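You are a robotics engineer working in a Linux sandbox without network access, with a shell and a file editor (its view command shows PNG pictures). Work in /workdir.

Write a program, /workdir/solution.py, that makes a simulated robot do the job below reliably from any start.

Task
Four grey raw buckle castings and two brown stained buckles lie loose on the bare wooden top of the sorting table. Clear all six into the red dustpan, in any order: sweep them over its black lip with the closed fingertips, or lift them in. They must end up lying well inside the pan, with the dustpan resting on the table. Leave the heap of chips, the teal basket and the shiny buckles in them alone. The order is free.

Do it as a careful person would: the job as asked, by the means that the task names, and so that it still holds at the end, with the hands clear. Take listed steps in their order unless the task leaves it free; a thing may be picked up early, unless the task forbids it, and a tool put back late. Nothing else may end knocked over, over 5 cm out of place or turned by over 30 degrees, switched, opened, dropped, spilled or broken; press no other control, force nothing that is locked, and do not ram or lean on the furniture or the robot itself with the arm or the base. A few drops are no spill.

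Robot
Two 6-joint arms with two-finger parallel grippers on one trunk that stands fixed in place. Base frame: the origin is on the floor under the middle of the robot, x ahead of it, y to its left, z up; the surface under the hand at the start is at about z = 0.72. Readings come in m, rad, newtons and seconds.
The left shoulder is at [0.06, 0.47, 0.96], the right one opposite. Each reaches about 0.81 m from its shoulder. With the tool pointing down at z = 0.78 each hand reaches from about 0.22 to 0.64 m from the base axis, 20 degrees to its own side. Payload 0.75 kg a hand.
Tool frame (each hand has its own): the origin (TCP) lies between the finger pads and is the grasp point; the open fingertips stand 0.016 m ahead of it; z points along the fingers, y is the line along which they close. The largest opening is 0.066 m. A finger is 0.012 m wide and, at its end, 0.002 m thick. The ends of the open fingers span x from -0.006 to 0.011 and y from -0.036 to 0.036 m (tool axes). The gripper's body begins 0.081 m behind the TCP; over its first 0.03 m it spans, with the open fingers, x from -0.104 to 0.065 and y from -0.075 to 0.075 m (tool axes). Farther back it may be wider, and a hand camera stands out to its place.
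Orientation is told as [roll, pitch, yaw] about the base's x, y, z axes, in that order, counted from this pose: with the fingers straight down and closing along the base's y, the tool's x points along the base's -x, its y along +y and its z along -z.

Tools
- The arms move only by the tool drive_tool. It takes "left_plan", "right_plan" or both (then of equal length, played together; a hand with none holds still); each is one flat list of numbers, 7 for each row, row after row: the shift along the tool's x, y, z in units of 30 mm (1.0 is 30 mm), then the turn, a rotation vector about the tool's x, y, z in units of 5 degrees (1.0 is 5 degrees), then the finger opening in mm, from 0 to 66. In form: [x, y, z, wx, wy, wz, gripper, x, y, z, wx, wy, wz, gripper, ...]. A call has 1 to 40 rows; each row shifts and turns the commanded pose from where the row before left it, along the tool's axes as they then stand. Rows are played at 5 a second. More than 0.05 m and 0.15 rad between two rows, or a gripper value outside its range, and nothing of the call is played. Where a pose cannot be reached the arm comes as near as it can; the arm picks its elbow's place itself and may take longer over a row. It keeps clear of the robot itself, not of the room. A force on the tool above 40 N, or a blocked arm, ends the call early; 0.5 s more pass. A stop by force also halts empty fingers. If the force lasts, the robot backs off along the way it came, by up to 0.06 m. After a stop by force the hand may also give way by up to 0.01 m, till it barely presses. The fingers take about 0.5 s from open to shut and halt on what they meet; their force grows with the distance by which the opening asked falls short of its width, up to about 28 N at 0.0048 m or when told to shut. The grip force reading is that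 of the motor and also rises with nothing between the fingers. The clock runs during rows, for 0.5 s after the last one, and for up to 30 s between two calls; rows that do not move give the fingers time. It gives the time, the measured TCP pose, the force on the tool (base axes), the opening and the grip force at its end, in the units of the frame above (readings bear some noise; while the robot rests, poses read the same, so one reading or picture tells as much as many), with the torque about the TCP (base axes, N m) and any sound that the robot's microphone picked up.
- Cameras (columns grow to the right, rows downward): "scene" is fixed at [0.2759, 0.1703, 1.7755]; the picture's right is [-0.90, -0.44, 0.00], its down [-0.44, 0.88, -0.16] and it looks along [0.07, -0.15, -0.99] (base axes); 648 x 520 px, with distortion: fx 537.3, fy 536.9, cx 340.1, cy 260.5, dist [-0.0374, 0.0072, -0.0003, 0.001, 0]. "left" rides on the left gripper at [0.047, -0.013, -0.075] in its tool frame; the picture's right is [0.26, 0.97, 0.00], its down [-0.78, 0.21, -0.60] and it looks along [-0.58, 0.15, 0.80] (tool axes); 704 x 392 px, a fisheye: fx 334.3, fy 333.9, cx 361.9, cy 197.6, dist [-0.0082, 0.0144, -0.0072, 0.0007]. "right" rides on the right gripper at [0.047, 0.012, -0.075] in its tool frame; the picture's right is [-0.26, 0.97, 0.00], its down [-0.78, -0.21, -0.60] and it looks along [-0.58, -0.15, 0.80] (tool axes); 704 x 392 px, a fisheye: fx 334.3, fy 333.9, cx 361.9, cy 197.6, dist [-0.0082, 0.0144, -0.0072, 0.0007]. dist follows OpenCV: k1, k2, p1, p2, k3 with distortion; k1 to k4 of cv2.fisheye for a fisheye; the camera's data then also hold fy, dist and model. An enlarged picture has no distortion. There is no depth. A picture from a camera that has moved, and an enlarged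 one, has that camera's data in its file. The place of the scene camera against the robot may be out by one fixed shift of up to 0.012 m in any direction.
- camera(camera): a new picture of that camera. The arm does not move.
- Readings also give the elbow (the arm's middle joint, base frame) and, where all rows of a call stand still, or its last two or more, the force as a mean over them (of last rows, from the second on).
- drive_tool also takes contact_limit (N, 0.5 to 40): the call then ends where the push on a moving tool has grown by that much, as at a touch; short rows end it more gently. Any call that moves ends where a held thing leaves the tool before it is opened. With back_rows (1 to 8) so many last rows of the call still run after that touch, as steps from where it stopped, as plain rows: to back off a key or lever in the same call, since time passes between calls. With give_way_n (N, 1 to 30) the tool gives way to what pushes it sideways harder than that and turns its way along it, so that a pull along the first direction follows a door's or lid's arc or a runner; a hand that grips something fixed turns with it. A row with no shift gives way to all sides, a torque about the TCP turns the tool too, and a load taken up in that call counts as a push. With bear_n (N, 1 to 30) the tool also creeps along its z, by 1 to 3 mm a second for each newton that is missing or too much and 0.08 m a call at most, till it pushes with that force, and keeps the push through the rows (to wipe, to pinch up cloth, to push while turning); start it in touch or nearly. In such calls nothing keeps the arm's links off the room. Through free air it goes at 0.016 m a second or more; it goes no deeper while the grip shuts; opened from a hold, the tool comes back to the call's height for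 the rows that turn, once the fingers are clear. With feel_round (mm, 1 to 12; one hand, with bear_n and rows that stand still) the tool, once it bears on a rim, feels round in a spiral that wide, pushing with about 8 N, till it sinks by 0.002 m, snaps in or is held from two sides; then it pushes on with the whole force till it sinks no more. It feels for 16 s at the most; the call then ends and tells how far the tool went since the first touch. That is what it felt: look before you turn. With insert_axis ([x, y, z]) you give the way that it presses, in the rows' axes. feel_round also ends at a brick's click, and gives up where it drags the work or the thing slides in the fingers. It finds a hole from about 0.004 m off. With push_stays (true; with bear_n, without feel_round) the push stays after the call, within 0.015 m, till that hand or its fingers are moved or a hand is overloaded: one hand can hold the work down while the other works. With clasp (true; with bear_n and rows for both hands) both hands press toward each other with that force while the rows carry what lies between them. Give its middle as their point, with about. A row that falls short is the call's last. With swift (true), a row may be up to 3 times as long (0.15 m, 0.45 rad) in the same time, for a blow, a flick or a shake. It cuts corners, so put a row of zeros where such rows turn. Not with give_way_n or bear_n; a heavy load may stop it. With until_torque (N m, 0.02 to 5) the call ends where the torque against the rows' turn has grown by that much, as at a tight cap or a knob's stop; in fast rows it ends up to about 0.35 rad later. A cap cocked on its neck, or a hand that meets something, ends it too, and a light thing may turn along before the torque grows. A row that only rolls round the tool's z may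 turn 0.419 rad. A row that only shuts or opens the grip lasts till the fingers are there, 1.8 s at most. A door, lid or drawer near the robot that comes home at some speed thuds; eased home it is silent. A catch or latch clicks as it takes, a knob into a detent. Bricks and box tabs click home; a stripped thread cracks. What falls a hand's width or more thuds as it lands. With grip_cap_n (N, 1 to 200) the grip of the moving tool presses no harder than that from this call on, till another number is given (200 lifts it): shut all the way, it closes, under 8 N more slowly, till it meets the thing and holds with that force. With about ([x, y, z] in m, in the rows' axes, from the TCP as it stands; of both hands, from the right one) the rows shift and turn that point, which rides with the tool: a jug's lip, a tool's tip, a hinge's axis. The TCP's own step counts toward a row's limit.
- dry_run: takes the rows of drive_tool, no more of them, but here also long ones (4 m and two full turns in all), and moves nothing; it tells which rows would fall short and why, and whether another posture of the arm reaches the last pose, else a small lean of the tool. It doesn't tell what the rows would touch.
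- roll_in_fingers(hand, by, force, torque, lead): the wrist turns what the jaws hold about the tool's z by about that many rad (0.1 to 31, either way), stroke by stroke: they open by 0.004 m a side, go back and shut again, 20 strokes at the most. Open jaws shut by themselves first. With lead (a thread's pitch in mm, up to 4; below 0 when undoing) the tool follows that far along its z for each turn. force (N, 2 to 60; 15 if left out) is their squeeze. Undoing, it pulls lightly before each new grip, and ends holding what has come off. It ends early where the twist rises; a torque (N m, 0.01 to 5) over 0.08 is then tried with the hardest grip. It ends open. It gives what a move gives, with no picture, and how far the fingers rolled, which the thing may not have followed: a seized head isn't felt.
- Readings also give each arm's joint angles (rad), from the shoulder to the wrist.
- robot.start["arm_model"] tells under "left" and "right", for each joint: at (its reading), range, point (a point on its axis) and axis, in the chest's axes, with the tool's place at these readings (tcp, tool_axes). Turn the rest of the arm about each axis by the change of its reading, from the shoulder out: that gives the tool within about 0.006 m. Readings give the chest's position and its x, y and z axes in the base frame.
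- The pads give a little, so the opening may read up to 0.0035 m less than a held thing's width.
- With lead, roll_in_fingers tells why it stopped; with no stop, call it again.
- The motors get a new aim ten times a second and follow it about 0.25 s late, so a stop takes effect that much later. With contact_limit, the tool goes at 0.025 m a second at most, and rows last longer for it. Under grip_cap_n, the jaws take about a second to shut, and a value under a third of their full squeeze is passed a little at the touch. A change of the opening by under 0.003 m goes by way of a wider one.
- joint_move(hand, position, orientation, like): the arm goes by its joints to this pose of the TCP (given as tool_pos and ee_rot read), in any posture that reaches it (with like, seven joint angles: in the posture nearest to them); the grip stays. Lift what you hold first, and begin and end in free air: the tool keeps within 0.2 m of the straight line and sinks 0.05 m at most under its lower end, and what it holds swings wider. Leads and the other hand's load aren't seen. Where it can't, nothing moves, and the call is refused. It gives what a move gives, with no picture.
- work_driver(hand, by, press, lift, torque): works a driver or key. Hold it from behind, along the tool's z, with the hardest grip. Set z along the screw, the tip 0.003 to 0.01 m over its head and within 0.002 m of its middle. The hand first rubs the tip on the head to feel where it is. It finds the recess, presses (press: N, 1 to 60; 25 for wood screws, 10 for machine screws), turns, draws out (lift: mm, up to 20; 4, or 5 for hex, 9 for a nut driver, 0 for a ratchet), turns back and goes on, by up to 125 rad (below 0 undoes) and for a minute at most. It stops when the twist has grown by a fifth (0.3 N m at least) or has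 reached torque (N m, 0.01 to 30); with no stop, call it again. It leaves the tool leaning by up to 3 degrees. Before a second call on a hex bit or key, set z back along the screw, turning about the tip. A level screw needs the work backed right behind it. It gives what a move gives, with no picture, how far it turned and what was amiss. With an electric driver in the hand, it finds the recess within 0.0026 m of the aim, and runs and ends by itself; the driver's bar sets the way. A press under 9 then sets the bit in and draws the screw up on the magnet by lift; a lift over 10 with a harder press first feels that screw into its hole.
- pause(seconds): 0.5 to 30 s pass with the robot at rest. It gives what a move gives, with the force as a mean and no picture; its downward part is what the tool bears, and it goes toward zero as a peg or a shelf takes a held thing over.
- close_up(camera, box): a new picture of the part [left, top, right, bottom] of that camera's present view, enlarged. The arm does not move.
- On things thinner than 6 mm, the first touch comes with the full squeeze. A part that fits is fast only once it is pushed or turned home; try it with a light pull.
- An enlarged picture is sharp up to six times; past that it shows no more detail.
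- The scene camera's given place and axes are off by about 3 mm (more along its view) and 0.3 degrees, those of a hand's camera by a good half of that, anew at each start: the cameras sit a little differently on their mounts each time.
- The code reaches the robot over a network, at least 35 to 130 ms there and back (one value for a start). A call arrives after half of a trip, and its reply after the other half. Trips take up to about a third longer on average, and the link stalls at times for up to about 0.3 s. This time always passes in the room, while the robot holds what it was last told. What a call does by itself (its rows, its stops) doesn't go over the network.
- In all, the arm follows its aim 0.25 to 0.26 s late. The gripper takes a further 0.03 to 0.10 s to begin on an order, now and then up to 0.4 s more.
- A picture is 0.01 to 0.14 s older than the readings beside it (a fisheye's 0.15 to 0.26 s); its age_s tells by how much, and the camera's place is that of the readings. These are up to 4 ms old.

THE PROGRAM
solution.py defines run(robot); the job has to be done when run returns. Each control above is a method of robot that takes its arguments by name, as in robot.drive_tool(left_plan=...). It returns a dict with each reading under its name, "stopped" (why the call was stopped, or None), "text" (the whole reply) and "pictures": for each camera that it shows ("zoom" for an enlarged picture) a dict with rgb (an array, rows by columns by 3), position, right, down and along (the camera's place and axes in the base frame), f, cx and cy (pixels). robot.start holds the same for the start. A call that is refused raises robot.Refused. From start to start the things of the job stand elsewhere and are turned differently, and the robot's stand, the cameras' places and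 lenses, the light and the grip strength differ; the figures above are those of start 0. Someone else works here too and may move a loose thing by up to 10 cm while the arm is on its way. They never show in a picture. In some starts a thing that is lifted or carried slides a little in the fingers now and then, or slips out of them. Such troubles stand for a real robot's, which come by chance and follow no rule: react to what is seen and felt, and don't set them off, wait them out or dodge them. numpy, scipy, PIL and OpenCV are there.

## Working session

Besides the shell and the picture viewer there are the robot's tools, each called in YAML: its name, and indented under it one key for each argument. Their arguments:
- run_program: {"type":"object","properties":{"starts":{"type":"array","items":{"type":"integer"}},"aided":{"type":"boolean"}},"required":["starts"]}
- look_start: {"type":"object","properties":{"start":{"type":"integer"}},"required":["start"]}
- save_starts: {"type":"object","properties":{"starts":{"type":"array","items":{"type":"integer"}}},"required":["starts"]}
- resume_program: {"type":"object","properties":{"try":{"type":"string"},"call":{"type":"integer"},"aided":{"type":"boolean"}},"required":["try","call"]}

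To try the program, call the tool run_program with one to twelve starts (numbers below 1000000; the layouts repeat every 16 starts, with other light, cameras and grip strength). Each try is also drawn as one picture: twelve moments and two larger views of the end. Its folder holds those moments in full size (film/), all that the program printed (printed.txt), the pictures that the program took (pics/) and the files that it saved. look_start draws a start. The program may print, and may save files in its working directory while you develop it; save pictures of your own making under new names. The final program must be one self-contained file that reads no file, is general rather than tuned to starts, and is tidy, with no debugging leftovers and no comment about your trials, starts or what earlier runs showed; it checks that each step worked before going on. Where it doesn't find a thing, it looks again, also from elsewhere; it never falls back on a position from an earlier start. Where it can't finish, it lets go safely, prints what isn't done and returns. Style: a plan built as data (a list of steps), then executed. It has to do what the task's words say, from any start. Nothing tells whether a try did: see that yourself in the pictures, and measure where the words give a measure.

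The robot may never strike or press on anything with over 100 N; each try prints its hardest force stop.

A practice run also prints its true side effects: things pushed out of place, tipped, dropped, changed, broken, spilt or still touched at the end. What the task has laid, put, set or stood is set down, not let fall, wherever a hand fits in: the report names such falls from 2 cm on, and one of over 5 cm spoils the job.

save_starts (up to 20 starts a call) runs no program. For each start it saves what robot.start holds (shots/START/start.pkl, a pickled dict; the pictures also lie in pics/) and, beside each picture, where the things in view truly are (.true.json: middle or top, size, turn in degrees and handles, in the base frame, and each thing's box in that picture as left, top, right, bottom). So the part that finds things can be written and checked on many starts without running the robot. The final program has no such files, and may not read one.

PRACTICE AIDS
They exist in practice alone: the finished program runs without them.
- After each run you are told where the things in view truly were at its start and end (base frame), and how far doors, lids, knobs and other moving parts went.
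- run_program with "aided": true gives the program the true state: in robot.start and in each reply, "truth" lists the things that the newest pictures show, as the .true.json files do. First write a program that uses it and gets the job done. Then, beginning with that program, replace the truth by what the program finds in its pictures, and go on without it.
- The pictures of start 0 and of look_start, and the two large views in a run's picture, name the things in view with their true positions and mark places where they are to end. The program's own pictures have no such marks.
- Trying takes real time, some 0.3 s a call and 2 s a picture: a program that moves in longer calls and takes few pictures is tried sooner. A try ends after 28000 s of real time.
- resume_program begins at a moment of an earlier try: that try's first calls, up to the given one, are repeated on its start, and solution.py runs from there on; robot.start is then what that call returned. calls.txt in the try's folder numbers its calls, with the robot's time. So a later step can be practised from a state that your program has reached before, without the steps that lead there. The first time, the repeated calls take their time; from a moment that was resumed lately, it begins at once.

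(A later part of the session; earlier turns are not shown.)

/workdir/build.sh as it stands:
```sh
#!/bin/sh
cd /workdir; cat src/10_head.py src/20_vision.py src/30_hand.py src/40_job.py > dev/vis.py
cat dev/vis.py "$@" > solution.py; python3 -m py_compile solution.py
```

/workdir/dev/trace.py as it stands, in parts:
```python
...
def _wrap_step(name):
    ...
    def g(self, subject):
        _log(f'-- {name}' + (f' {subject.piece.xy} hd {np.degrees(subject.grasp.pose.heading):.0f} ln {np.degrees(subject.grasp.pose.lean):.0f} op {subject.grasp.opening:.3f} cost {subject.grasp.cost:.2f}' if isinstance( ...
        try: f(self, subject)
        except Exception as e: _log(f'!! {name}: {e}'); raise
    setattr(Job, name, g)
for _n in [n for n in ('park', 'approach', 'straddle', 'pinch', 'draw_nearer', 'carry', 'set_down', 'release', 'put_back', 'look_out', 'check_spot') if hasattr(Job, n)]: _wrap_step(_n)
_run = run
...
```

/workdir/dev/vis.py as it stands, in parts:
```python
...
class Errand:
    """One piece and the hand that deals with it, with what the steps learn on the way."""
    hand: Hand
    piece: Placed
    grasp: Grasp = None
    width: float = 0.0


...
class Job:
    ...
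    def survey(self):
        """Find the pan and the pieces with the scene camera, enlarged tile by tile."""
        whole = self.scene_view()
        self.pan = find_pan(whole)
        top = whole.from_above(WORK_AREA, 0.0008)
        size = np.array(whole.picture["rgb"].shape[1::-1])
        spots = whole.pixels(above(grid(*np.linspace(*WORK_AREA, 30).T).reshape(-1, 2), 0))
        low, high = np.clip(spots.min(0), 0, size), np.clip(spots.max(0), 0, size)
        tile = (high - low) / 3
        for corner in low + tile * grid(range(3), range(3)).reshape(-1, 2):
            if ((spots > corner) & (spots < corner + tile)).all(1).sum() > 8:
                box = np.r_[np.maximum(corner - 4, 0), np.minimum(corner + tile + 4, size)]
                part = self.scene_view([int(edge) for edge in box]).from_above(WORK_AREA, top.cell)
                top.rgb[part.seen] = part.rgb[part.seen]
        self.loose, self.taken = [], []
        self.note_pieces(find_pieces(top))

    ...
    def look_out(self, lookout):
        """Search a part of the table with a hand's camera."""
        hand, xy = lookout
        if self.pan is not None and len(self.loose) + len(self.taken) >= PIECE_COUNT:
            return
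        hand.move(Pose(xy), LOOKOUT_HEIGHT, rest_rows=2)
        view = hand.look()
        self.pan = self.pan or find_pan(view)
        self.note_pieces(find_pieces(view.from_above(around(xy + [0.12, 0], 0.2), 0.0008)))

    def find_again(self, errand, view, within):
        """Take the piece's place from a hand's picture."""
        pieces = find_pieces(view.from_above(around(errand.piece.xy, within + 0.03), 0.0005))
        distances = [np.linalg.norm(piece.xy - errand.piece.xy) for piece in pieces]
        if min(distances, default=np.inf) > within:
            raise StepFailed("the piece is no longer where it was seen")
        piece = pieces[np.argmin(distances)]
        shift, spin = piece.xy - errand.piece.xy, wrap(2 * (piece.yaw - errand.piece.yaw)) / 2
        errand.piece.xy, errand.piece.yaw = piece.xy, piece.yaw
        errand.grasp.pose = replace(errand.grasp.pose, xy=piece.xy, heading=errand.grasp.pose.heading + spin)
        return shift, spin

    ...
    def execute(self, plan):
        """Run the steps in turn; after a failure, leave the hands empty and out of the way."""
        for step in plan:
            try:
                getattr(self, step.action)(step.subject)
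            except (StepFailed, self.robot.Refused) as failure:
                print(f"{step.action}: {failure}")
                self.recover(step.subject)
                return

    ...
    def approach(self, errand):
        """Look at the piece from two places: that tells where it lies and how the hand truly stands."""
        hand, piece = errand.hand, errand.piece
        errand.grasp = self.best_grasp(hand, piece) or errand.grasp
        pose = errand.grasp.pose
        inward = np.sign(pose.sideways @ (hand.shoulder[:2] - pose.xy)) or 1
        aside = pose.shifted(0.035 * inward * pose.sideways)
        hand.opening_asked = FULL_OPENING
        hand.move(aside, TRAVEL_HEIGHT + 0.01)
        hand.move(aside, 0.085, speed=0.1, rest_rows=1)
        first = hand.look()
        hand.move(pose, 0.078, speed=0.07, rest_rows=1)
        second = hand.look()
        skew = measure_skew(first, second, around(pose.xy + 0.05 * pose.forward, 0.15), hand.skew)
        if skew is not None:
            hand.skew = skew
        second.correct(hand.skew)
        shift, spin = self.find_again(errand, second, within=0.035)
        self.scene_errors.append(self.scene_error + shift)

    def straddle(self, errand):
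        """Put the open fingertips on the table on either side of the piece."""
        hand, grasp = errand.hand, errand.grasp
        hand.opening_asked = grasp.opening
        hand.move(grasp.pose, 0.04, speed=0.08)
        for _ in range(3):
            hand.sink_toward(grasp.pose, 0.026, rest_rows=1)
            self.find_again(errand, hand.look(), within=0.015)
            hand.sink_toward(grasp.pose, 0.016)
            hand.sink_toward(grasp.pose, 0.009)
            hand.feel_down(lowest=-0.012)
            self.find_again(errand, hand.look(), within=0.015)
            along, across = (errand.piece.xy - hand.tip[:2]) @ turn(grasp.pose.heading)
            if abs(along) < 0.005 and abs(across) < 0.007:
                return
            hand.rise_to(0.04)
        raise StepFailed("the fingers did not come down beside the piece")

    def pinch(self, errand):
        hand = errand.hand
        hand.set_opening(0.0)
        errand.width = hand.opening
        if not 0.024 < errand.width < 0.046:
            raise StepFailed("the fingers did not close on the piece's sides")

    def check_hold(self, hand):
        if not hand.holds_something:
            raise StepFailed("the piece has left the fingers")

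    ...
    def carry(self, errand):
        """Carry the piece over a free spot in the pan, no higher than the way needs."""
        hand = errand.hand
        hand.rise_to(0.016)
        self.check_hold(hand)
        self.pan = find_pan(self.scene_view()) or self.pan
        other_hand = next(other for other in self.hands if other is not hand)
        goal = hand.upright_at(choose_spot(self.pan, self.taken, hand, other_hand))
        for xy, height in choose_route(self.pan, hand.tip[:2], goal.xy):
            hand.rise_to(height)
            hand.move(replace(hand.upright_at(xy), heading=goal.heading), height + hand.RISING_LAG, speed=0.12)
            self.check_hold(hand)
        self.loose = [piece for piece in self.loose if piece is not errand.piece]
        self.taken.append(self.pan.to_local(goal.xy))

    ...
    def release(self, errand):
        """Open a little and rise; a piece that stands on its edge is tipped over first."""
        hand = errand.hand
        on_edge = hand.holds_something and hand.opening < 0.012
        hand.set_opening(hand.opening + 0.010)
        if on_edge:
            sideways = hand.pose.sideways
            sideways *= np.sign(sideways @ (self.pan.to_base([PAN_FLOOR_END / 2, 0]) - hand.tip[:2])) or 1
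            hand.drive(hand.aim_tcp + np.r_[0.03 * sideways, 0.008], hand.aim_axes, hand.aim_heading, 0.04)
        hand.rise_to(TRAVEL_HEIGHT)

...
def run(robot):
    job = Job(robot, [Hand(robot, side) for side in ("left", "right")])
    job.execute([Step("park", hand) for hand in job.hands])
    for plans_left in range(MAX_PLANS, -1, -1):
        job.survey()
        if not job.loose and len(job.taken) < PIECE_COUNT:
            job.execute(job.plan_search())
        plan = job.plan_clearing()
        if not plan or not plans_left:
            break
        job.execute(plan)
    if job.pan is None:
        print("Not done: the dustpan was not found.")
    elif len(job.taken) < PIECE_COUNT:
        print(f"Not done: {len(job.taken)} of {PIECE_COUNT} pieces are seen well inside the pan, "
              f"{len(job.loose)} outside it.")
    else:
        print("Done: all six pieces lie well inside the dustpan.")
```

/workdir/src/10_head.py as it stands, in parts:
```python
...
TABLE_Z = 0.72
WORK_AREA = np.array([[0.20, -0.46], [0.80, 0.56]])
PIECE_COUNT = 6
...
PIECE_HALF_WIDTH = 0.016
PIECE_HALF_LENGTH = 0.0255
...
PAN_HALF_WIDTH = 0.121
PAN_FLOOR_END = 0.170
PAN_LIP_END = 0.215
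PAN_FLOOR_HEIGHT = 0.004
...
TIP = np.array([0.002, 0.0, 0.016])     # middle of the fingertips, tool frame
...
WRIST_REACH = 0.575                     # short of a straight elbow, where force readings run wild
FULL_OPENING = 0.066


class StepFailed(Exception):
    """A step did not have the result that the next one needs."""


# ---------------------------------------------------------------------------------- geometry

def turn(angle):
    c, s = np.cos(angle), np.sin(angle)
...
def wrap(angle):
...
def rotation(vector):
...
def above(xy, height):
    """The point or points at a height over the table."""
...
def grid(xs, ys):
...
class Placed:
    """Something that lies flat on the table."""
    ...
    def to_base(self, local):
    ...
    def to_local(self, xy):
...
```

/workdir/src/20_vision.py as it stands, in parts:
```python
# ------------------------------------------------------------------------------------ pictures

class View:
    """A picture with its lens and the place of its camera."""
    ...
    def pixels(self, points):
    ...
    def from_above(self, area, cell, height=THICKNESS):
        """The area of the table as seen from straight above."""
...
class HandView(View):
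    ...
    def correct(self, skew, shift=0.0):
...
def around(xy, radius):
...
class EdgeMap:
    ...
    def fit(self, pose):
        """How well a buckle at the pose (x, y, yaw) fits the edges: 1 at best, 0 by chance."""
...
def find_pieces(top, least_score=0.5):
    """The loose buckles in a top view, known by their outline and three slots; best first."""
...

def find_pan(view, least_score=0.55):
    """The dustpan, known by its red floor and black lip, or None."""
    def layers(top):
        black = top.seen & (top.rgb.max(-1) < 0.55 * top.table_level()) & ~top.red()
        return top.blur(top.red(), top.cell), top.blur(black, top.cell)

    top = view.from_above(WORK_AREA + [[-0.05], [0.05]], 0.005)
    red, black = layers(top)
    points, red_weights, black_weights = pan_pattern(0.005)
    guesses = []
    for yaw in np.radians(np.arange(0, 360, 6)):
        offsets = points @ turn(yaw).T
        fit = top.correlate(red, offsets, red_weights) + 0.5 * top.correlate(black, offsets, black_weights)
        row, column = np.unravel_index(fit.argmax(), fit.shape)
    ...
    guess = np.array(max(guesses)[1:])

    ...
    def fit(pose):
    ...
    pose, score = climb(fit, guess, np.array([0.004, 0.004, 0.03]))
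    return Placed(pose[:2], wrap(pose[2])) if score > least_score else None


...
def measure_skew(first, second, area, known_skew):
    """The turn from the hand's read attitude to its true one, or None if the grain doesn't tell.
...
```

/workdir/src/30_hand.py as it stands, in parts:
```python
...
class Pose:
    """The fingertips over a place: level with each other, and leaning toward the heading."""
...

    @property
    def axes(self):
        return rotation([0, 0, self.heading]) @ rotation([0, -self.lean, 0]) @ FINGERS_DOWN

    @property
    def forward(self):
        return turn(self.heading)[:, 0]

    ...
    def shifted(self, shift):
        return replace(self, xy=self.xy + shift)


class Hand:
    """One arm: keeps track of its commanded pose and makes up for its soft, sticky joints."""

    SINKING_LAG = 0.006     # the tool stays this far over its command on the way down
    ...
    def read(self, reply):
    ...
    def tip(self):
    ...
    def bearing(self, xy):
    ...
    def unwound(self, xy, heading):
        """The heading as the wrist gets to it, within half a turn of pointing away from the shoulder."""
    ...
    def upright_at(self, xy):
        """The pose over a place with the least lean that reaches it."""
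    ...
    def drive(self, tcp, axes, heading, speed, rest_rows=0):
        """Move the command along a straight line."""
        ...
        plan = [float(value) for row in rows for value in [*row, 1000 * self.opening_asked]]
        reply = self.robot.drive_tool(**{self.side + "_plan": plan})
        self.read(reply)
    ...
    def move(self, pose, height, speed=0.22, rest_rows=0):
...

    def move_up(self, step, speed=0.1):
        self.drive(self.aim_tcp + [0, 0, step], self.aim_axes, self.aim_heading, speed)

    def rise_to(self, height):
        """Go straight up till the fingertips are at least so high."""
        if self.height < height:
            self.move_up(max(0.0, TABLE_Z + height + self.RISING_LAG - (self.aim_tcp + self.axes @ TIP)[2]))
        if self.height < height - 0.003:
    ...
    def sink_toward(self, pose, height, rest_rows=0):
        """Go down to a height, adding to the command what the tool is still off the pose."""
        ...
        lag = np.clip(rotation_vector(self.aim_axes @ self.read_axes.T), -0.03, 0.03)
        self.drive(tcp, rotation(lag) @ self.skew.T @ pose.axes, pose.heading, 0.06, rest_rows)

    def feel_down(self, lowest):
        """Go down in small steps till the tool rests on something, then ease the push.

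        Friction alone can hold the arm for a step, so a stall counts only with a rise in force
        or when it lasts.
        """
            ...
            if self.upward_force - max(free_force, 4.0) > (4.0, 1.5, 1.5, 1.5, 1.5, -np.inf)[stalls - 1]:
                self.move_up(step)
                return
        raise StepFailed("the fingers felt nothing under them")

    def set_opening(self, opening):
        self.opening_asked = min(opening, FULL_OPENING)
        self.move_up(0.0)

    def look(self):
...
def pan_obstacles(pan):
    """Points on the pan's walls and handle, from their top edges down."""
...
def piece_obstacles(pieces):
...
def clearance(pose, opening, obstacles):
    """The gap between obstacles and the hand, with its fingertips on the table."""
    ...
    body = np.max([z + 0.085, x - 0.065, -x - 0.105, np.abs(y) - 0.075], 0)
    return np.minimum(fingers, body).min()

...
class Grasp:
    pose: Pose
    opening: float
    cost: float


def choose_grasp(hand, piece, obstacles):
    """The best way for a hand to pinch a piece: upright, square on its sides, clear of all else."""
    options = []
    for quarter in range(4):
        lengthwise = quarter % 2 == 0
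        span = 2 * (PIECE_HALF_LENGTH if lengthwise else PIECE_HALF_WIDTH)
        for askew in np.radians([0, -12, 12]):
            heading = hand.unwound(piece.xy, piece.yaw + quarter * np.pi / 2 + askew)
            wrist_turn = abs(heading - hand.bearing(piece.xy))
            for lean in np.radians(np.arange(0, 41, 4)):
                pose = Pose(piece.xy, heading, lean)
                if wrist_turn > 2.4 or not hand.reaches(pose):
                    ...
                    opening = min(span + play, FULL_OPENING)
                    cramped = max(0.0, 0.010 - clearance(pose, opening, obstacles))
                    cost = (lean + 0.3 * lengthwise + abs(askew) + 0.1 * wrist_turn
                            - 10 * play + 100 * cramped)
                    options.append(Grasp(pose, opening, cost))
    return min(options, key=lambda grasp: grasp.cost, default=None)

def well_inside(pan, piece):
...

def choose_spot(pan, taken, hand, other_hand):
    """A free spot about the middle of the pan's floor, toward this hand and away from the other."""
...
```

View /workdir/runs/004_start1/pics/004_scene.png

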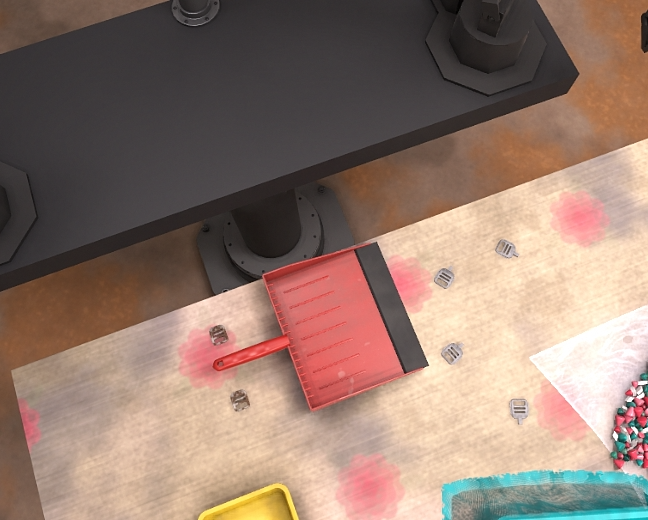

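```bash
cd /workdir; cp -r src dev/src_004; python3 - <<'E'
import re
p='src/30_hand.py'; s=open(p).read()

s=s.replace('''        reply = self.robot.drive_tool(**{self.side + "_plan": plan})''','''        reply = self.robot.drive_tool(**{self.side + "_plan": plan}, grip_cap_n=GRIP_FORCE)''')

s=s.replace('''    def move_up(self, step, speed=0.1):
        self.drive(self.aim_tcp + [0, 0, step], self.aim_axes, self.aim_heading, speed)
''','''    def move_by(self, step, speed=0.1):
        self.drive(self.aim_tcp + step, self.aim_axes, self.aim_heading, speed)

    def move_up(self, step):
        self.move_by([0, 0, step])

    def settle_aim(self):
        """After sinking through free air, the known lag tells how high the command stands."""
        self.aim_tcp = np.r_[self.aim_tcp[:2], self.tcp[2] - self.SINKING_LAG]
''')

s=s.replace('''        self.drive(tcp, rotation(lag) @ self.skew.T @ pose.axes, pose.heading, 0.06, rest_rows)

    def feel_down(self, lowest):
        """Go down in small steps till the tool rests on something, then ease the push.
''','''        self.drive(tcp, rotation(lag) @ self.skew.T @ pose.axes, pose.heading, 0.06, rest_rows)
        if self.height > height + 0.005 and self.upward_force > 10:
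            raise StepFailed("the hand met something on its way down")

    def feel_down(self, lowest):
        """Go down in small steps till the tool rests on something or is low enough; tell if it rests.
''')
s=s.replace('''                self.move_up(step)
                return
        raise StepFailed("the fingers felt nothing under them")
''','''                self.move_up(step)
                return True
        return False

    def touch_down(self):
        if not self.feel_down(lowest=-0.012) or self.height > 0.014:
            raise StepFailed("the fingertips did not come to rest on the surface")
''')

s=s.replace('''    opening: float
    cost: float


def choose_grasp(hand, piece, obstacles):
    """The best way for a hand to pinch a piece: upright, square on its sides, clear of all else."""
''','''    opening: float
    gap: float
    cost: float


def choose_grasp(hand, piece, obstacles, failed_headings):
    """The best way for a hand to pinch a piece: upright, square on its sides, clear of all else."""
    obstacles = obstacles[np.linalg.norm(obstacles[:, :2] - piece.xy, axis=1) < 0.2]
''')
s=s.replace('''        for askew in np.radians([0, -12, 12]):
            heading = hand.unwound(piece.xy, piece.yaw + quarter * np.pi / 2 + askew)
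            wrist_turn = abs(heading - hand.bearing(piece.xy))
''','''        for askew in np.radians([0, -12, 12]):
            heading = hand.unwound(piece.xy, piece.yaw + quarter * np.pi / 2 + askew)
            wrist_turn = abs(heading - hand.bearing(piece.xy))
            failures = sum(abs(wrap(heading - failed)) < 0.5 for failed in failed_headings)
''')
s=s.replace('''                    cramped = max(0.0, 0.010 - clearance(pose, opening, obstacles))
                    cost = (lean + 0.3 * lengthwise + abs(askew) + 0.1 * wrist_turn
                            - 10 * play + 100 * cramped)
                    options.append(Grasp(pose, opening, cost))
''','''                    gap = clearance(pose, opening, obstacles)
                    cost = (lean + 0.3 * lengthwise + abs(askew) + 0.1 * wrist_turn + 0.25 * failures
                            - 10 * play + 100 * max(0.0, 0.010 - gap))
                    options.append(Grasp(pose, opening, gap, cost))
''')
s=s.replace("    return np.minimum(fingers, body).min()","    return np.minimum(fingers, body).min(initial=0.1)")
i=s.index('def choose_spot(')
s=s[:i]+'''def choose_spot(pan, taken, start, hand):
    """A free spot about the middle of the pan's floor, near the start and within easy reach."""
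    local = grid(np.arange(0.05, 0.111, 0.005), np.arange(-0.06, 0.061, 0.005)).reshape(-1, 2)
    spots = pan.to_base(local)
    cost = np.linalg.norm(spots - hand.shoulder[:2], axis=1) + np.linalg.norm(spots - start, axis=1)
    for spot in taken:
        cost += 20 * np.maximum(0, 0.054 - np.linalg.norm(local - spot, axis=1))
    return spots[cost.argmin()]


def choose_route(pan, start, goal):
    """Legs (place, height) from the start to a goal in the pan that stay low as long as they can."""
    obstacles = pan_obstacles(pan)

    def leg(a, b):
        way = np.linspace(a, b, 40)
        near = np.linalg.norm(obstacles[:, None, :2] - way, axis=-1).min(1) < 0.035
        return b, max(LOW_HEIGHT, obstacles[near, 2].max(initial=0) - TABLE_Z + 0.012)

    def cost(legs):
        lengths = np.linalg.norm(np.diff([start] + [xy for xy, _ in legs], axis=0), axis=1)
        return sum((length + 0.05) * height for length, (_, height) in zip(lengths, legs))

    gates = pan.to_base([[PAN_LIP_END + 0.04, pan.to_local(goal)[1]], [-0.05, -0.065], [-0.05, 0.065]])
    return min([[leg(start, goal)]] + [[leg(start, gate), leg(gate, goal)] for gate in gates], key=cost)


'''
open(p,'w').write(s)

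p='src/10_head.py'; s=open(p).read()
s=s.replace('''FULL_OPENING = 0.066
''','''FULL_OPENING = 0.066
GRIP_FORCE = 200

# Heights of the fingertips over the table.
LOW_HEIGHT = 0.016
VIEWING_HEIGHT = 0.08
TRAVEL_HEIGHT = 0.11
LOOKOUT_HEIGHT = 0.16
PARKING_HEIGHT = 0.28
''')
open(p,'w').write(s)

p='src/20_vision.py'; s=open(p).read()
s=s.replace('''def find_pan(view, least_score=0.55):
    """The dustpan, known by its red floor and black lip, or None."""
''','''def find_pan(view, last_seen=None):
    """The dustpan, known by its red floor and black lip, or None.

    With an arm hiding a part of it, it is taken to lie where it was unless that fits clearly worse.
    """
''')
s=s.replace('''    return Placed(pose[:2], wrap(pose[2])) if score > least_score else None
''','''    found = Placed(pose[:2], wrap(pose[2]))
    if last_seen is None:
        return found if score > 0.55 else None
    return found if score > max(0.3, fit(np.r_[last_seen.xy, last_seen.yaw]) + 0.04) else last_seen
''')
open(p,'w').write(s)
E
cat > src/40_job.py <<'E'
# ------------------------------------------------------------------------------------- the job

PARKING = {"left": np.array([0.25, 0.64]), "right": np.array([0.25, -0.64])}
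LOOKOUTS = {"left": [(0.28, 0.42), (0.46, 0.42), (0.46, 0.18), (0.28, 0.16)],
            "right": [(0.28, -0.30), (0.46, -0.28), (0.44, -0.08), (0.28, -0.08)]}
FIRM_LEAN = np.radians(9)       # with more lean only the fingers' corners hold a piece
LEAST_GAP = 0.004               # between the hand and the pan, for a grasp to be tried
MAX_PLANS = 24


@dataclass
class Errand:
    """One piece and the hand that deals with it, with what the steps learn on the way."""
    hand: Hand
    piece: Placed
    grasp: Grasp
    width: float = 0.0          # of the piece, as pinched
    ground: float = 0.0         # the height that the fingertips read on the table
    low_at: np.ndarray = None   # where the hand was last low over the table


@dataclass
class Step:
    action: str
    subject: object


@dataclass
class Job:
    robot: object
    hands: list
    pan: Placed = None
    loose: list = field(default_factory=list)       # pieces still to clear
    taken: list = field(default_factory=list)       # spots in the pan's frame where pieces lie
    failed: list = field(default_factory=list)      # errands that went wrong
    scene_error: np.ndarray = field(default_factory=lambda: np.zeros(2))

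    # ---- looking

    def scene_view(self, box=None):
        if box is None:
            view = View(self.robot.camera(camera="scene")["pictures"]["scene"])
        else:
            view = View(self.robot.close_up(camera="scene", box=box)["pictures"]["zoom"])
        view.position[:2] += self.scene_error
        return view

    def correct_scene(self, shift):
        """A hand has found a piece so far from where the scene camera shows it: shift all alike."""
        if np.linalg.norm(self.scene_error + shift) < 0.022:
            self.scene_error = self.scene_error + shift
            for thing in [self.pan, *self.loose]:
                thing.xy = thing.xy + shift

    def survey(self):
        """Find the pan and the pieces with the scene camera, enlarged tile by tile."""
        whole = self.scene_view()
        self.pan = find_pan(whole)
        top = whole.from_above(WORK_AREA, 0.0008)
        size = np.array(whole.picture["rgb"].shape[1::-1])
        spots = whole.pixels(above(grid(*np.linspace(*WORK_AREA, 30).T).reshape(-1, 2), 0))
        low, high = np.clip(spots.min(0), 0, size), np.clip(spots.max(0), 0, size)
        tile = (high - low) / 3
        for corner in low + tile * grid(range(3), range(3)).reshape(-1, 2):
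            if ((spots > corner) & (spots < corner + tile)).all(1).sum() > 8:
                box = np.r_[np.maximum(corner - 4, 0), np.minimum(corner + tile + 4, size)]
                part = self.scene_view([int(edge) for edge in box]).from_above(WORK_AREA, top.cell)
                top.rgb[part.seen] = part.rgb[part.seen]
        self.loose, self.taken = [], []
        self.note_pieces(find_pieces(top))

    def note_pieces(self, pieces):
        if self.pan is None:
            return
        for piece in pieces:
            known = [other.xy for other in self.loose] + [self.pan.to_base(spot) for spot in self.taken]
            if len(known) >= PIECE_COUNT or any(np.linalg.norm(piece.xy - xy) < 0.024 for xy in known):
                continue
            if well_inside(self.pan, piece):
                self.taken.append(self.pan.to_local(piece.xy))
            else:
                self.loose.append(piece)

    def look_out(self, lookout):
        """Search a part of the table with a hand's camera."""
        hand, xy = lookout
        if self.pan is not None and len(self.loose) + len(self.taken) >= PIECE_COUNT:
            return
        hand.move(Pose(xy), LOOKOUT_HEIGHT, rest_rows=2)
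        view = hand.look()
        self.pan = self.pan or find_pan(view)
        self.note_pieces(find_pieces(view.from_above(around(xy + [0.12, 0], 0.2), 0.0008)))

    def find_again(self, piece, view, within):
        """The piece as a hand's picture shows it."""
        pieces = find_pieces(view.from_above(around(piece.xy, within + 0.03), 0.0005))
        distances = [np.linalg.norm(other.xy - piece.xy) for other in pieces]
        if min(distances, default=np.inf) > within:
            raise StepFailed("the piece is no longer where it was seen")
        return pieces[np.argmin(distances)]

    def follow_piece(self, errand, seen):
        pose, spin = errand.grasp.pose, wrap(2 * (seen.yaw - errand.piece.yaw)) / 2
        errand.grasp.pose = replace(pose, xy=seen.xy, heading=pose.heading + spin)
        errand.piece.xy, errand.piece.yaw = seen.xy, seen.yaw

    # ---- planning

    def failures_at(self, piece):
        return [errand for errand in self.failed if np.linalg.norm(errand.piece.xy - piece.xy) < 0.015]

    def best_grasp(self, hand, piece, pan=None, placed=None):
        """The best grasp on a piece, or what it would be with the pan or the piece placed otherwise."""
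        pan, placed = pan or self.pan, placed or piece
        others = [other for other in self.loose if other is not piece]
        others += [Placed(pan.to_base(spot), 0.0) for spot in self.taken]
        failed_headings = [errand.grasp.pose.heading for errand in self.failures_at(placed) if errand.hand is hand]
        return choose_grasp(hand, placed, np.vstack([pan_obstacles(pan), piece_obstacles(others)]), failed_headings)

    def best_errand(self, piece):
        options = [Errand(hand, piece, self.best_grasp(hand, piece)) for hand in self.hands]
        return min((errand for errand in options if errand.grasp), default=None,
                   key=lambda errand: errand.grasp.cost + np.linalg.norm(piece.xy - errand.hand.shoulder[:2]))

    def is_cramped(self, grasp):
        return clearance(grasp.pose, grasp.opening, pan_obstacles(self.pan)) < LEAST_GAP

    def plan_search(self):
        steps = []
        for hand in self.hands:
            steps += [Step("look_out", (hand, np.array(xy))) for xy in LOOKOUTS[hand.side]]
            steps.append(Step("park", hand))
        return steps

    def plan_clearing(self):
        """Steps for all loose pieces, the nearest to the pan first and troublesome ones last.

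        A far piece is only drawn nearer, and for one that lies too close to the pan's wall only
        room is made: the next plan lifts those in.
        """
        errands = [errand for errand in map(self.best_errand, self.loose) if errand]
        errands.sort(key=lambda errand: (self.is_cramped(errand.grasp), len(self.failures_at(errand.piece)),
                                         np.linalg.norm(errand.piece.xy - self.pan.xy)))
        steps = []
        for errand, following in zip(errands, errands[1:] + [None]):
            if self.is_cramped(errand.grasp):
                return steps + [Step("make_room", errand), Step("park", errand.hand)]
            transport = ["draw_nearer"] if self.is_far(errand) else ["carry", "set_down"]
            steps += [Step(action, errand) for action in ["approach", "straddle", "pinch", *transport, "release"]]
            if following is None or following.hand is not errand.hand:
                steps.append(Step("park", errand.hand))
        return steps

    def is_far(self, errand):
        return errand.grasp.pose.lean > FIRM_LEAN and self.nearer_place(errand) is not None

    def nearer_place(self, errand):
        """A place clear of the pan where the piece can be taken better, or None."""
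        piece, pose = errand.piece, errand.grasp.pose
        best_cost, best_place = errand.grasp.cost, None
        for distance in np.arange(0.04, 0.13, 0.02):
            for direction in pose.heading + np.radians([180, 150, 210]):
                moved = Placed(piece.xy + turn(direction) @ [distance, 0], piece.yaw)
                x, y = self.pan.to_local(moved.xy)
                if -0.04 < x < PAN_LIP_END + 0.03 and abs(y) < PAN_HALF_WIDTH + 0.04 or moved.xy[0] < 0.3:
                    continue
                grasp = self.best_grasp(errand.hand, piece, placed=moved)
                if grasp and grasp.cost + distance < best_cost:
                    best_cost, best_place = grasp.cost + distance, moved.xy
        return best_place

    def execute(self, plan):
        """Run the steps in turn; after a failure, leave the hands empty and out of the way."""
        for step in plan:
            if not self.attempt(step):
                self.recover(step.subject)
                return

    def attempt(self, step):
        try:
            getattr(self, step.action)(step.subject)
        except (StepFailed, self.robot.Refused) as failure:
            print(f"{step.action}: {failure}")
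            return False
        return True

    def recover(self, subject):
        steps = [Step("park", hand) for hand in self.hands]
        if isinstance(subject, Errand):
            self.failed.append(subject)
            steps = [Step("put_back", subject), Step("release", subject)] + steps
        for step in steps:
            if not self.attempt(step):
                self.attempt(step)

    # ---- the steps

    def park(self, hand):
        if np.linalg.norm(hand.tip - above(PARKING[hand.side], PARKING_HEIGHT)) < 0.04:
            return
        hand.rise_to(TRAVEL_HEIGHT)
        hand.opening_asked = FULL_OPENING
        hand.move(Pose(PARKING[hand.side]), PARKING_HEIGHT)

    def approach(self, errand):
        """Look at the piece from two places: that tells where it lies and how the hand truly stands."""
        hand, piece = errand.hand, errand.piece
        errand.grasp = self.best_grasp(hand, piece) or errand.grasp
        pose = errand.grasp.pose.backed_off(VIEWING_HEIGHT, further=0.01)
        inward = np.sign(pose.sideways @ (hand.shoulder[:2] - pose.xy)) or 1
        aside = pose.shifted(0.035 * inward * pose.sideways)
        hand.opening_asked = FULL_OPENING
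        hand.move(aside, VIEWING_HEIGHT + 0.04)
        hand.move(aside, VIEWING_HEIGHT + 0.005, speed=0.1, rest_rows=1)
        hand.settle_aim()
        first = hand.look()
        hand.move(pose, VIEWING_HEIGHT, speed=0.07, rest_rows=1)
        second = hand.look()
        skew = measure_skew(first, second, around(pose.xy + 0.06 * pose.forward, 0.15), hand.skew)
        if skew is not None:
            hand.skew = skew
        second.correct(hand.skew)
        seen = self.find_again(piece, second, within=0.035)
        self.correct_scene(seen.xy - piece.xy)
        self.follow_piece(errand, seen)
        self.pan = find_pan(self.scene_view(), self.pan)
        if clearance(errand.grasp.pose, errand.grasp.opening, pan_obstacles(self.pan)) < LEAST_GAP / 2:
            raise StepFailed("the pan is in the way")

    def straddle(self, errand):
        """Put the open fingertips on the table on either side of the piece."""
        hand, grasp = errand.hand, errand.grasp
        hand.opening_asked = grasp.opening
        hand.move(grasp.pose.backed_off(0.04), 0.04, speed=0.08)
        for _ in range(3):
            hand.sink_toward(grasp.pose.backed_off(0.016), 0.026, rest_rows=1)
            self.follow_piece(errand, self.find_again(errand.piece, hand.look(), within=0.015))
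            hand.sink_toward(grasp.pose, 0.016)
            hand.sink_toward(grasp.pose, 0.009)
            hand.touch_down()
            self.follow_piece(errand, self.find_again(errand.piece, hand.look(), within=0.015))
            along, across = (errand.piece.xy - hand.tip[:2]) @ turn(grasp.pose.heading)
            if abs(along) < 0.005 and abs(across) < 0.007:
                return
            hand.rise_to(0.04)
        raise StepFailed("the fingers did not come down beside the piece")

    def pinch(self, errand):
        hand = errand.hand
        errand.ground, errand.low_at = min(hand.height, 0.003), hand.tip[:2]
        self.pan = find_pan(self.scene_view(), self.pan)
        hand.set_opening(0.0)
        errand.width = hand.opening
        if not 0.024 < errand.width < 0.046:
            raise StepFailed("the fingers did not close on the piece's sides")

    def has_turned(self, errand):
        return abs(errand.hand.opening - errand.width) > 0.003

    def draw_nearer(self, errand):
        """Slide a piece that needs a leaning hand to where an upright one can take it."""
        hand, place = errand.hand, self.nearer_place(errand)
        if place is None:
            raise StepFailed("there is no room to draw the piece to")
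        hand.move_up(errand.ground + hand.RISING_LAG - hand.aim_height)
        hand.move_by(np.r_[place - hand.tip[:2], 0], speed=0.08)
        errand.low_at = hand.tip[:2]
        if not hand.holds_something:
            raise StepFailed("the piece has left the fingers")

    def carry(self, errand):
        """Carry the piece over a free spot in the pan, no higher than the way needs."""
        hand = errand.hand
        goal = hand.upright_at(choose_spot(self.pan, self.taken, hand.tip[:2], hand))
        for xy, height in choose_route(self.pan, hand.tip[:2], goal.xy):
            if hand.height < 0.04:
                errand.low_at = hand.tip[:2]
            hand.rise_to(height)
            if not hand.holds_something or self.has_turned(errand):
                raise StepFailed("the piece has slipped in the fingers")
            hand.move(replace(hand.upright_at(xy), heading=goal.heading), height + hand.RISING_LAG, speed=0.12)
        if not hand.holds_something:
            raise StepFailed("the piece has left the fingers")
        errand.low_at = goal.xy
        self.loose.remove(errand.piece)
        self.taken.append(self.pan.to_local(goal.xy))

    def set_down(self, errand):
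        """Lower the piece to the pan's floor, without the push that would drag the pan along."""
        hand = errand.hand
        self.lower(errand, errand.ground + PAN_FLOOR_HEIGHT + PIECE_HALF_WIDTH * np.sin(abs(hand.pose.lean)))

    def lower(self, errand, ground):
        hand = errand.hand
        hanging = 2 * PIECE_HALF_LENGTH if self.has_turned(errand) else 0.014
        if hand.height > ground + hanging:
            hand.sink_toward(hand.pose, ground + hanging)
        hand.feel_down(lowest=ground + 0.004)

    def release(self, errand):
        """Open a little and rise; a piece that stands on its edge is tipped over first."""
        hand = errand.hand
        on_edge = hand.holds_something and hand.opening < 0.012
        hand.set_opening(hand.opening + 0.010)
        if on_edge:
            sideways = hand.pose.sideways
            sideways *= np.sign(sideways @ (self.pan.to_base([PAN_FLOOR_END / 2, 0]) - hand.tip[:2])) or 1
            hand.move_by(np.r_[0.02 * sideways, 0], speed=0.04)
        hand.rise_to(TRAVEL_HEIGHT)

    def put_back(self, errand):
        """Set a piece that is still in the fingers down where the hand was last low."""
        hand = errand.hand
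        if not hand.holds_something:
            return
        if hand.height > 0.04:
            hand.move_by(np.r_[errand.low_at - hand.tip[:2], 0])
        self.lower(errand, errand.ground)

    def make_room(self, errand):
        """Draw the pan a little away from a piece, with the closed fingertips on its floor."""
        hand = errand.hand
        shifts = [turn(angle) @ [0.035, 0] for angle in np.radians(np.arange(-90, 91, 30))]
        shift = min(shifts, key=lambda shift: self.best_grasp(
            hand, errand.piece, pan=Placed(self.pan.xy + shift, self.pan.yaw)).cost)
        pose = hand.upright_at(choose_spot(self.pan, self.taken, self.pan.to_base([PAN_FLOOR_END / 2, 0]), hand))
        hand.opening_asked = 0.0
        hand.move(pose, TRAVEL_HEIGHT)
        hand.move(pose, 0.05, speed=0.1)
        hand.settle_aim()
        hand.sink_toward(pose, 0.018)
        hand.touch_down()
        hand.move_by(np.r_[shift, -0.003], speed=0.04)


def run(robot):
    job = Job(robot, [Hand(robot, side) for side in ("left", "right")])
    job.execute([Step("park", hand) for hand in job.hands])
    for plans_left in range(MAX_PLANS, -1, -1):
        job.survey()
        if not job.loose and len(job.taken) < PIECE_COUNT:
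            job.execute(job.plan_search())
        plan = job.plan_clearing()
        if not plan or not plans_left:
            break
        job.execute(plan)
    if job.pan is None:
        print("Not done: the dustpan was not found.")
    elif len(job.taken) < PIECE_COUNT:
        print(f"Not done: {len(job.taken)} of {PIECE_COUNT} pieces are seen well inside the pan, "
              f"{len(job.loose)} outside it.")
    else:
        print("Done: all six pieces lie well inside the dustpan.")
E
python3 - <<'E'
p='/workdir/src/30_hand.py'; s=open(p).read()
s=s.replace('''        return replace(self, xy=self.xy + shift)
''','''        return replace(self, xy=self.xy + shift)

    def backed_off(self, height, further=0.0):
        """The pose from which the fingers, at that height, point at this one's place."""
        return self.shifted(-(height * np.tan(self.lean) + further) * self.forward)
''')
s=s.replace('''    @property
    def pose(self):
''','''    @property
    def aim_height(self):
        return self.height + self.aim_tcp[2] - self.tcp[2]

    @property
    def pose(self):
''')
s=s.replace("self.move_up(max(0.0, TABLE_Z + height + self.RISING_LAG - (self.aim_tcp + self.axes @ TIP)[2]))","self.move_up(max(0.0, height + self.RISING_LAG - self.aim_height))")
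open(p,'w').write(s)
p='/workdir/dev/trace.py'; s=open(p).read()
s=s.replace("'check_spot'","'make_room'").replace("cost {subject.grasp.cost:.2f}","gap {subject.grasp.gap:.3f} cost {subject.grasp.cost:.2f}")
open(p,'w').write(s)
E
sed -i 's/^GRIP_FORCE = .*/GRIP_FORCE = 9/' src/10_head.py; ./build.sh dev/trace.py
```

```text
(no output)
```

run_program:
  starts: [0,1,2,4,5,7]

```text
start 0: the program ran to its end; ended at 312 s after 281 calls; force stops 0; side effects: none; picture: runs/005_start0/film.png
truly, at the start (base frame, m): raw buckle casting middle [0.452, 0.216, 0.722], turned -165.0 degrees; dustpan middle [0.38, -0.008, 0.752], turned 90.0 degrees; raw buckle casting middle [0.499, 0.342, 0.722], turned 61.0 degrees; raw buckle casting middle [0.596, 0.158, 0.722], turned -80.0 degrees; raw buckle casting middle [0.636, 0.265, 0.722], turned -53.0 degrees; stained buckle middle [0.44, -0.16, 0.722], turned 90.0 degrees; stained buckle middle [0.32, -0.16, 0.722], turned 90.0 degrees; buckle middle [0.694, 0.551, 0.744], turned -135.0 degrees
truly, at the end (base frame, m): raw buckle casting middle [0.35, 0.06, 0.726], turned -146.0 degrees; dustpan middle [0.38, -0.008, 0.752], turned 90.0 degrees; raw buckle casting middle [0.396, 0.067, 0.726], turned 39.0 degrees; raw buckle casting middle [0.447, 0.046, 0.726], turned -138.0 degrees; raw buckle casting middle [0.326, 0.044, 0.727], turned -146.0 degrees; stained buckle middle [0.35, -0.004, 0.725], turned 148.0 degrees; stained buckle middle [0.411, -0.003, 0.725], turned -39.0 degrees
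carry: the piece has slipped in the fingers
Done: all six pieces lie well inside the dustpan.

start 1: the program ran to its end; ended at 281 s after 269 calls; force stops 0; side effects: none; picture: runs/005_start1/film.png
truly, at the start (base frame, m): raw buckle casting middle [0.41, 0.381, 0.722], turned -51.0 degrees; dustpan middle [0.43, -0.008, 0.752], turned 90.0 degrees; raw buckle casting middle [0.414, 0.255, 0.722], turned 36.0 degrees; raw buckle casting middle [0.544, 0.213, 0.722], turned 20.0 degrees; raw buckle casting middle [0.677, 0.276, 0.722], turned -112.0 degrees; stained buckle middle [0.49, -0.16, 0.722], turned 90.0 degrees; stained buckle middle [0.37, -0.16, 0.722], turned 90.0 degrees; buckle middle [0.744, 0.552, 0.744], turned -135.0 degrees
truly, at the end (base frame, m): raw buckle casting middle [0.366, 0.049, 0.726], turned 36.0 degrees; dustpan middle [0.431, -0.009, 0.752], turned 90.0 degrees; raw buckle casting middle [0.467, 0.059, 0.726], turned 46.0 degrees; raw buckle casting middle [0.411, 0.06, 0.726], turned 41.0 degrees; raw buckle casting middle [0.487, 0.004, 0.726], turned -137.0 degrees; stained buckle middle [0.422, -0.005, 0.725], turned 140.0 degrees; stained buckle middle [0.367, -0.007, 0.725], turned 147.0 degrees
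set_down: stopped in row 1 (left hand): the held thing left the tool; the commanded pose is now the measured one
carry: the piece has slipped in the fingers
Done: all six pieces lie well inside the dustpan.

start 2: the program ran to its end; ended at 195 s after 192 calls; force stops 0; side effects: none; picture: runs/005_start2/film.png
truly, at the start (base frame, m): raw buckle casting middle [0.437, 0.204, 0.722], turned 99.0 degrees; dustpan middle [0.38, -0.058, 0.752], turned 90.0 degrees; raw buckle casting middle [0.338, 0.347, 0.722], turned -21.0 degrees; raw buckle casting middle [0.544, 0.195, 0.722], turned 31.0 degrees; raw buckle casting middle [0.454, 0.266, 0.722], turned 90.0 degrees; stained buckle middle [0.44, -0.21, 0.722], turned 90.0 degrees; stained buckle middle [0.32, -0.21, 0.722], turned 90.0 degrees
truly, at the end (base frame, m): raw buckle casting middle [0.32, 0.019, 0.726], turned 31.0 degrees; dustpan middle [0.38, -0.058, 0.752], turned 90.0 degrees; raw buckle casting middle [0.357, 0.009, 0.726], turned 31.0 degrees; raw buckle casting middle [0.404, 0.016, 0.726], turned 38.0 degrees; raw buckle casting middle [0.436, -0.032, 0.726], turned 37.0 degrees; stained buckle middle [0.374, -0.046, 0.725], turned 143.0 degrees; stained buckle middle [0.317, -0.052, 0.725], turned 148.0 degrees
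Done: all six pieces lie well inside the dustpan.

start 4: the program ran to its end; ended at 242 s after 228 calls; force stops 0; side effects: none; picture: runs/005_start4/film.png
truly, at the start (base frame, m): raw buckle casting middle [0.379, 0.226, 0.722], turned -109.0 degrees; dustpan middle [0.38, -0.058, 0.752], turned 90.0 degrees; raw buckle casting middle [0.328, 0.371, 0.722], turned -75.0 degrees; raw buckle casting middle [0.605, 0.156, 0.722], turned -71.0 degrees; raw buckle casting middle [0.469, 0.302, 0.722], turned -102.0 degrees; stained buckle middle [0.44, -0.21, 0.722], turned 90.0 degrees; stained buckle middle [0.32, -0.21, 0.722], turned 90.0 degrees
truly, at the end (base frame, m): raw buckle casting middle [0.323, 0.006, 0.726], turned -150.0 degrees; dustpan middle [0.38, -0.057, 0.752], turned 90.0 degrees; raw buckle casting middle [0.433, 0.007, 0.726], turned -140.0 degrees; raw buckle casting middle [0.428, -0.049, 0.726], turned -145.0 degrees; raw buckle casting middle [0.379, 0.005, 0.726], turned -146.0 degrees; stained buckle middle [0.375, -0.052, 0.725], turned 143.0 degrees; stained buckle middle [0.321, -0.051, 0.725], turned 147.0 degrees
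Done: all six pieces lie well inside the dustpan.

start 5: the program ran to its end; ended at 227 s after 222 calls; force stops 0; side effects: none; picture: runs/005_start5/film.png
truly, at the start (base frame, m): raw buckle casting middle [0.481, 0.316, 0.722], turned -71.0 degrees; dustpan middle [0.38, -0.058, 0.752], turned 90.0 degrees; raw buckle casting middle [0.344, 0.247, 0.722], turned -39.0 degrees; raw buckle casting middle [0.613, 0.224, 0.722], turned 31.0 degrees; raw buckle casting middle [0.459, 0.17, 0.722], turned 172.0 degrees; stained buckle middle [0.44, -0.21, 0.722], turned 90.0 degrees; stained buckle middle [0.32, -0.21, 0.722], turned 90.0 degrees
truly, at the end (base frame, m): raw buckle casting middle [0.446, -0.038, 0.726], turned -145.0 degrees; dustpan middle [0.38, -0.058, 0.752], turned 90.0 degrees; raw buckle casting middle [0.415, 0.001, 0.726], turned -144.0 degrees; raw buckle casting middle [0.318, 0.016, 0.726], turned 29.0 degrees; raw buckle casting middle [0.361, 0.007, 0.726], turned -147.0 degrees; stained buckle middle [0.378, -0.046, 0.725], turned 142.0 degrees; stained buckle middle [0.323, -0.047, 0.725], turned 148.0 degrees
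Done: all six pieces lie well inside the dustpan.

start 7: the program ran to its end; ended at 254 s after 248 calls; force stops 0; side effects: none; picture: runs/005_start7/film.png
truly, at the start (base frame, m): raw buckle casting middle [0.354, 0.333, 0.722], turned 117.0 degrees; dustpan middle [0.38, -0.008, 0.752], turned 90.0 degrees; raw buckle casting middle [0.468, 0.345, 0.722], turned 94.0 degrees; raw buckle casting middle [0.65, 0.24, 0.722], turned -162.0 degrees; raw buckle casting middle [0.585, 0.173, 0.722], turned -164.0 degrees; stained buckle middle [0.44, -0.16, 0.722], turned 90.0 degrees; stained buckle middle [0.32, -0.16, 0.722], turned 90.0 degrees; sample tray middle [0.69, -0.2, 0.747], turned -180.0 degrees
truly, at the end (base frame, m): raw buckle casting middle [0.317, 0.06, 0.726], turned 29.0 degrees; dustpan middle [0.382, -0.007, 0.752], turned 90.0 degrees; raw buckle casting middle [0.364, 0.059, 0.726], turned 36.0 degrees; raw buckle casting middle [0.437, -0.001, 0.726], turned -140.0 degrees; raw buckle casting middle [0.423, 0.052, 0.726], turned -138.0 degrees; stained buckle middle [0.374, 0.003, 0.725], turned 146.0 degrees; stained buckle middle [0.32, 0.002, 0.725], turned 152.0 degrees
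Done: all six pieces lie well inside the dustpan.
```

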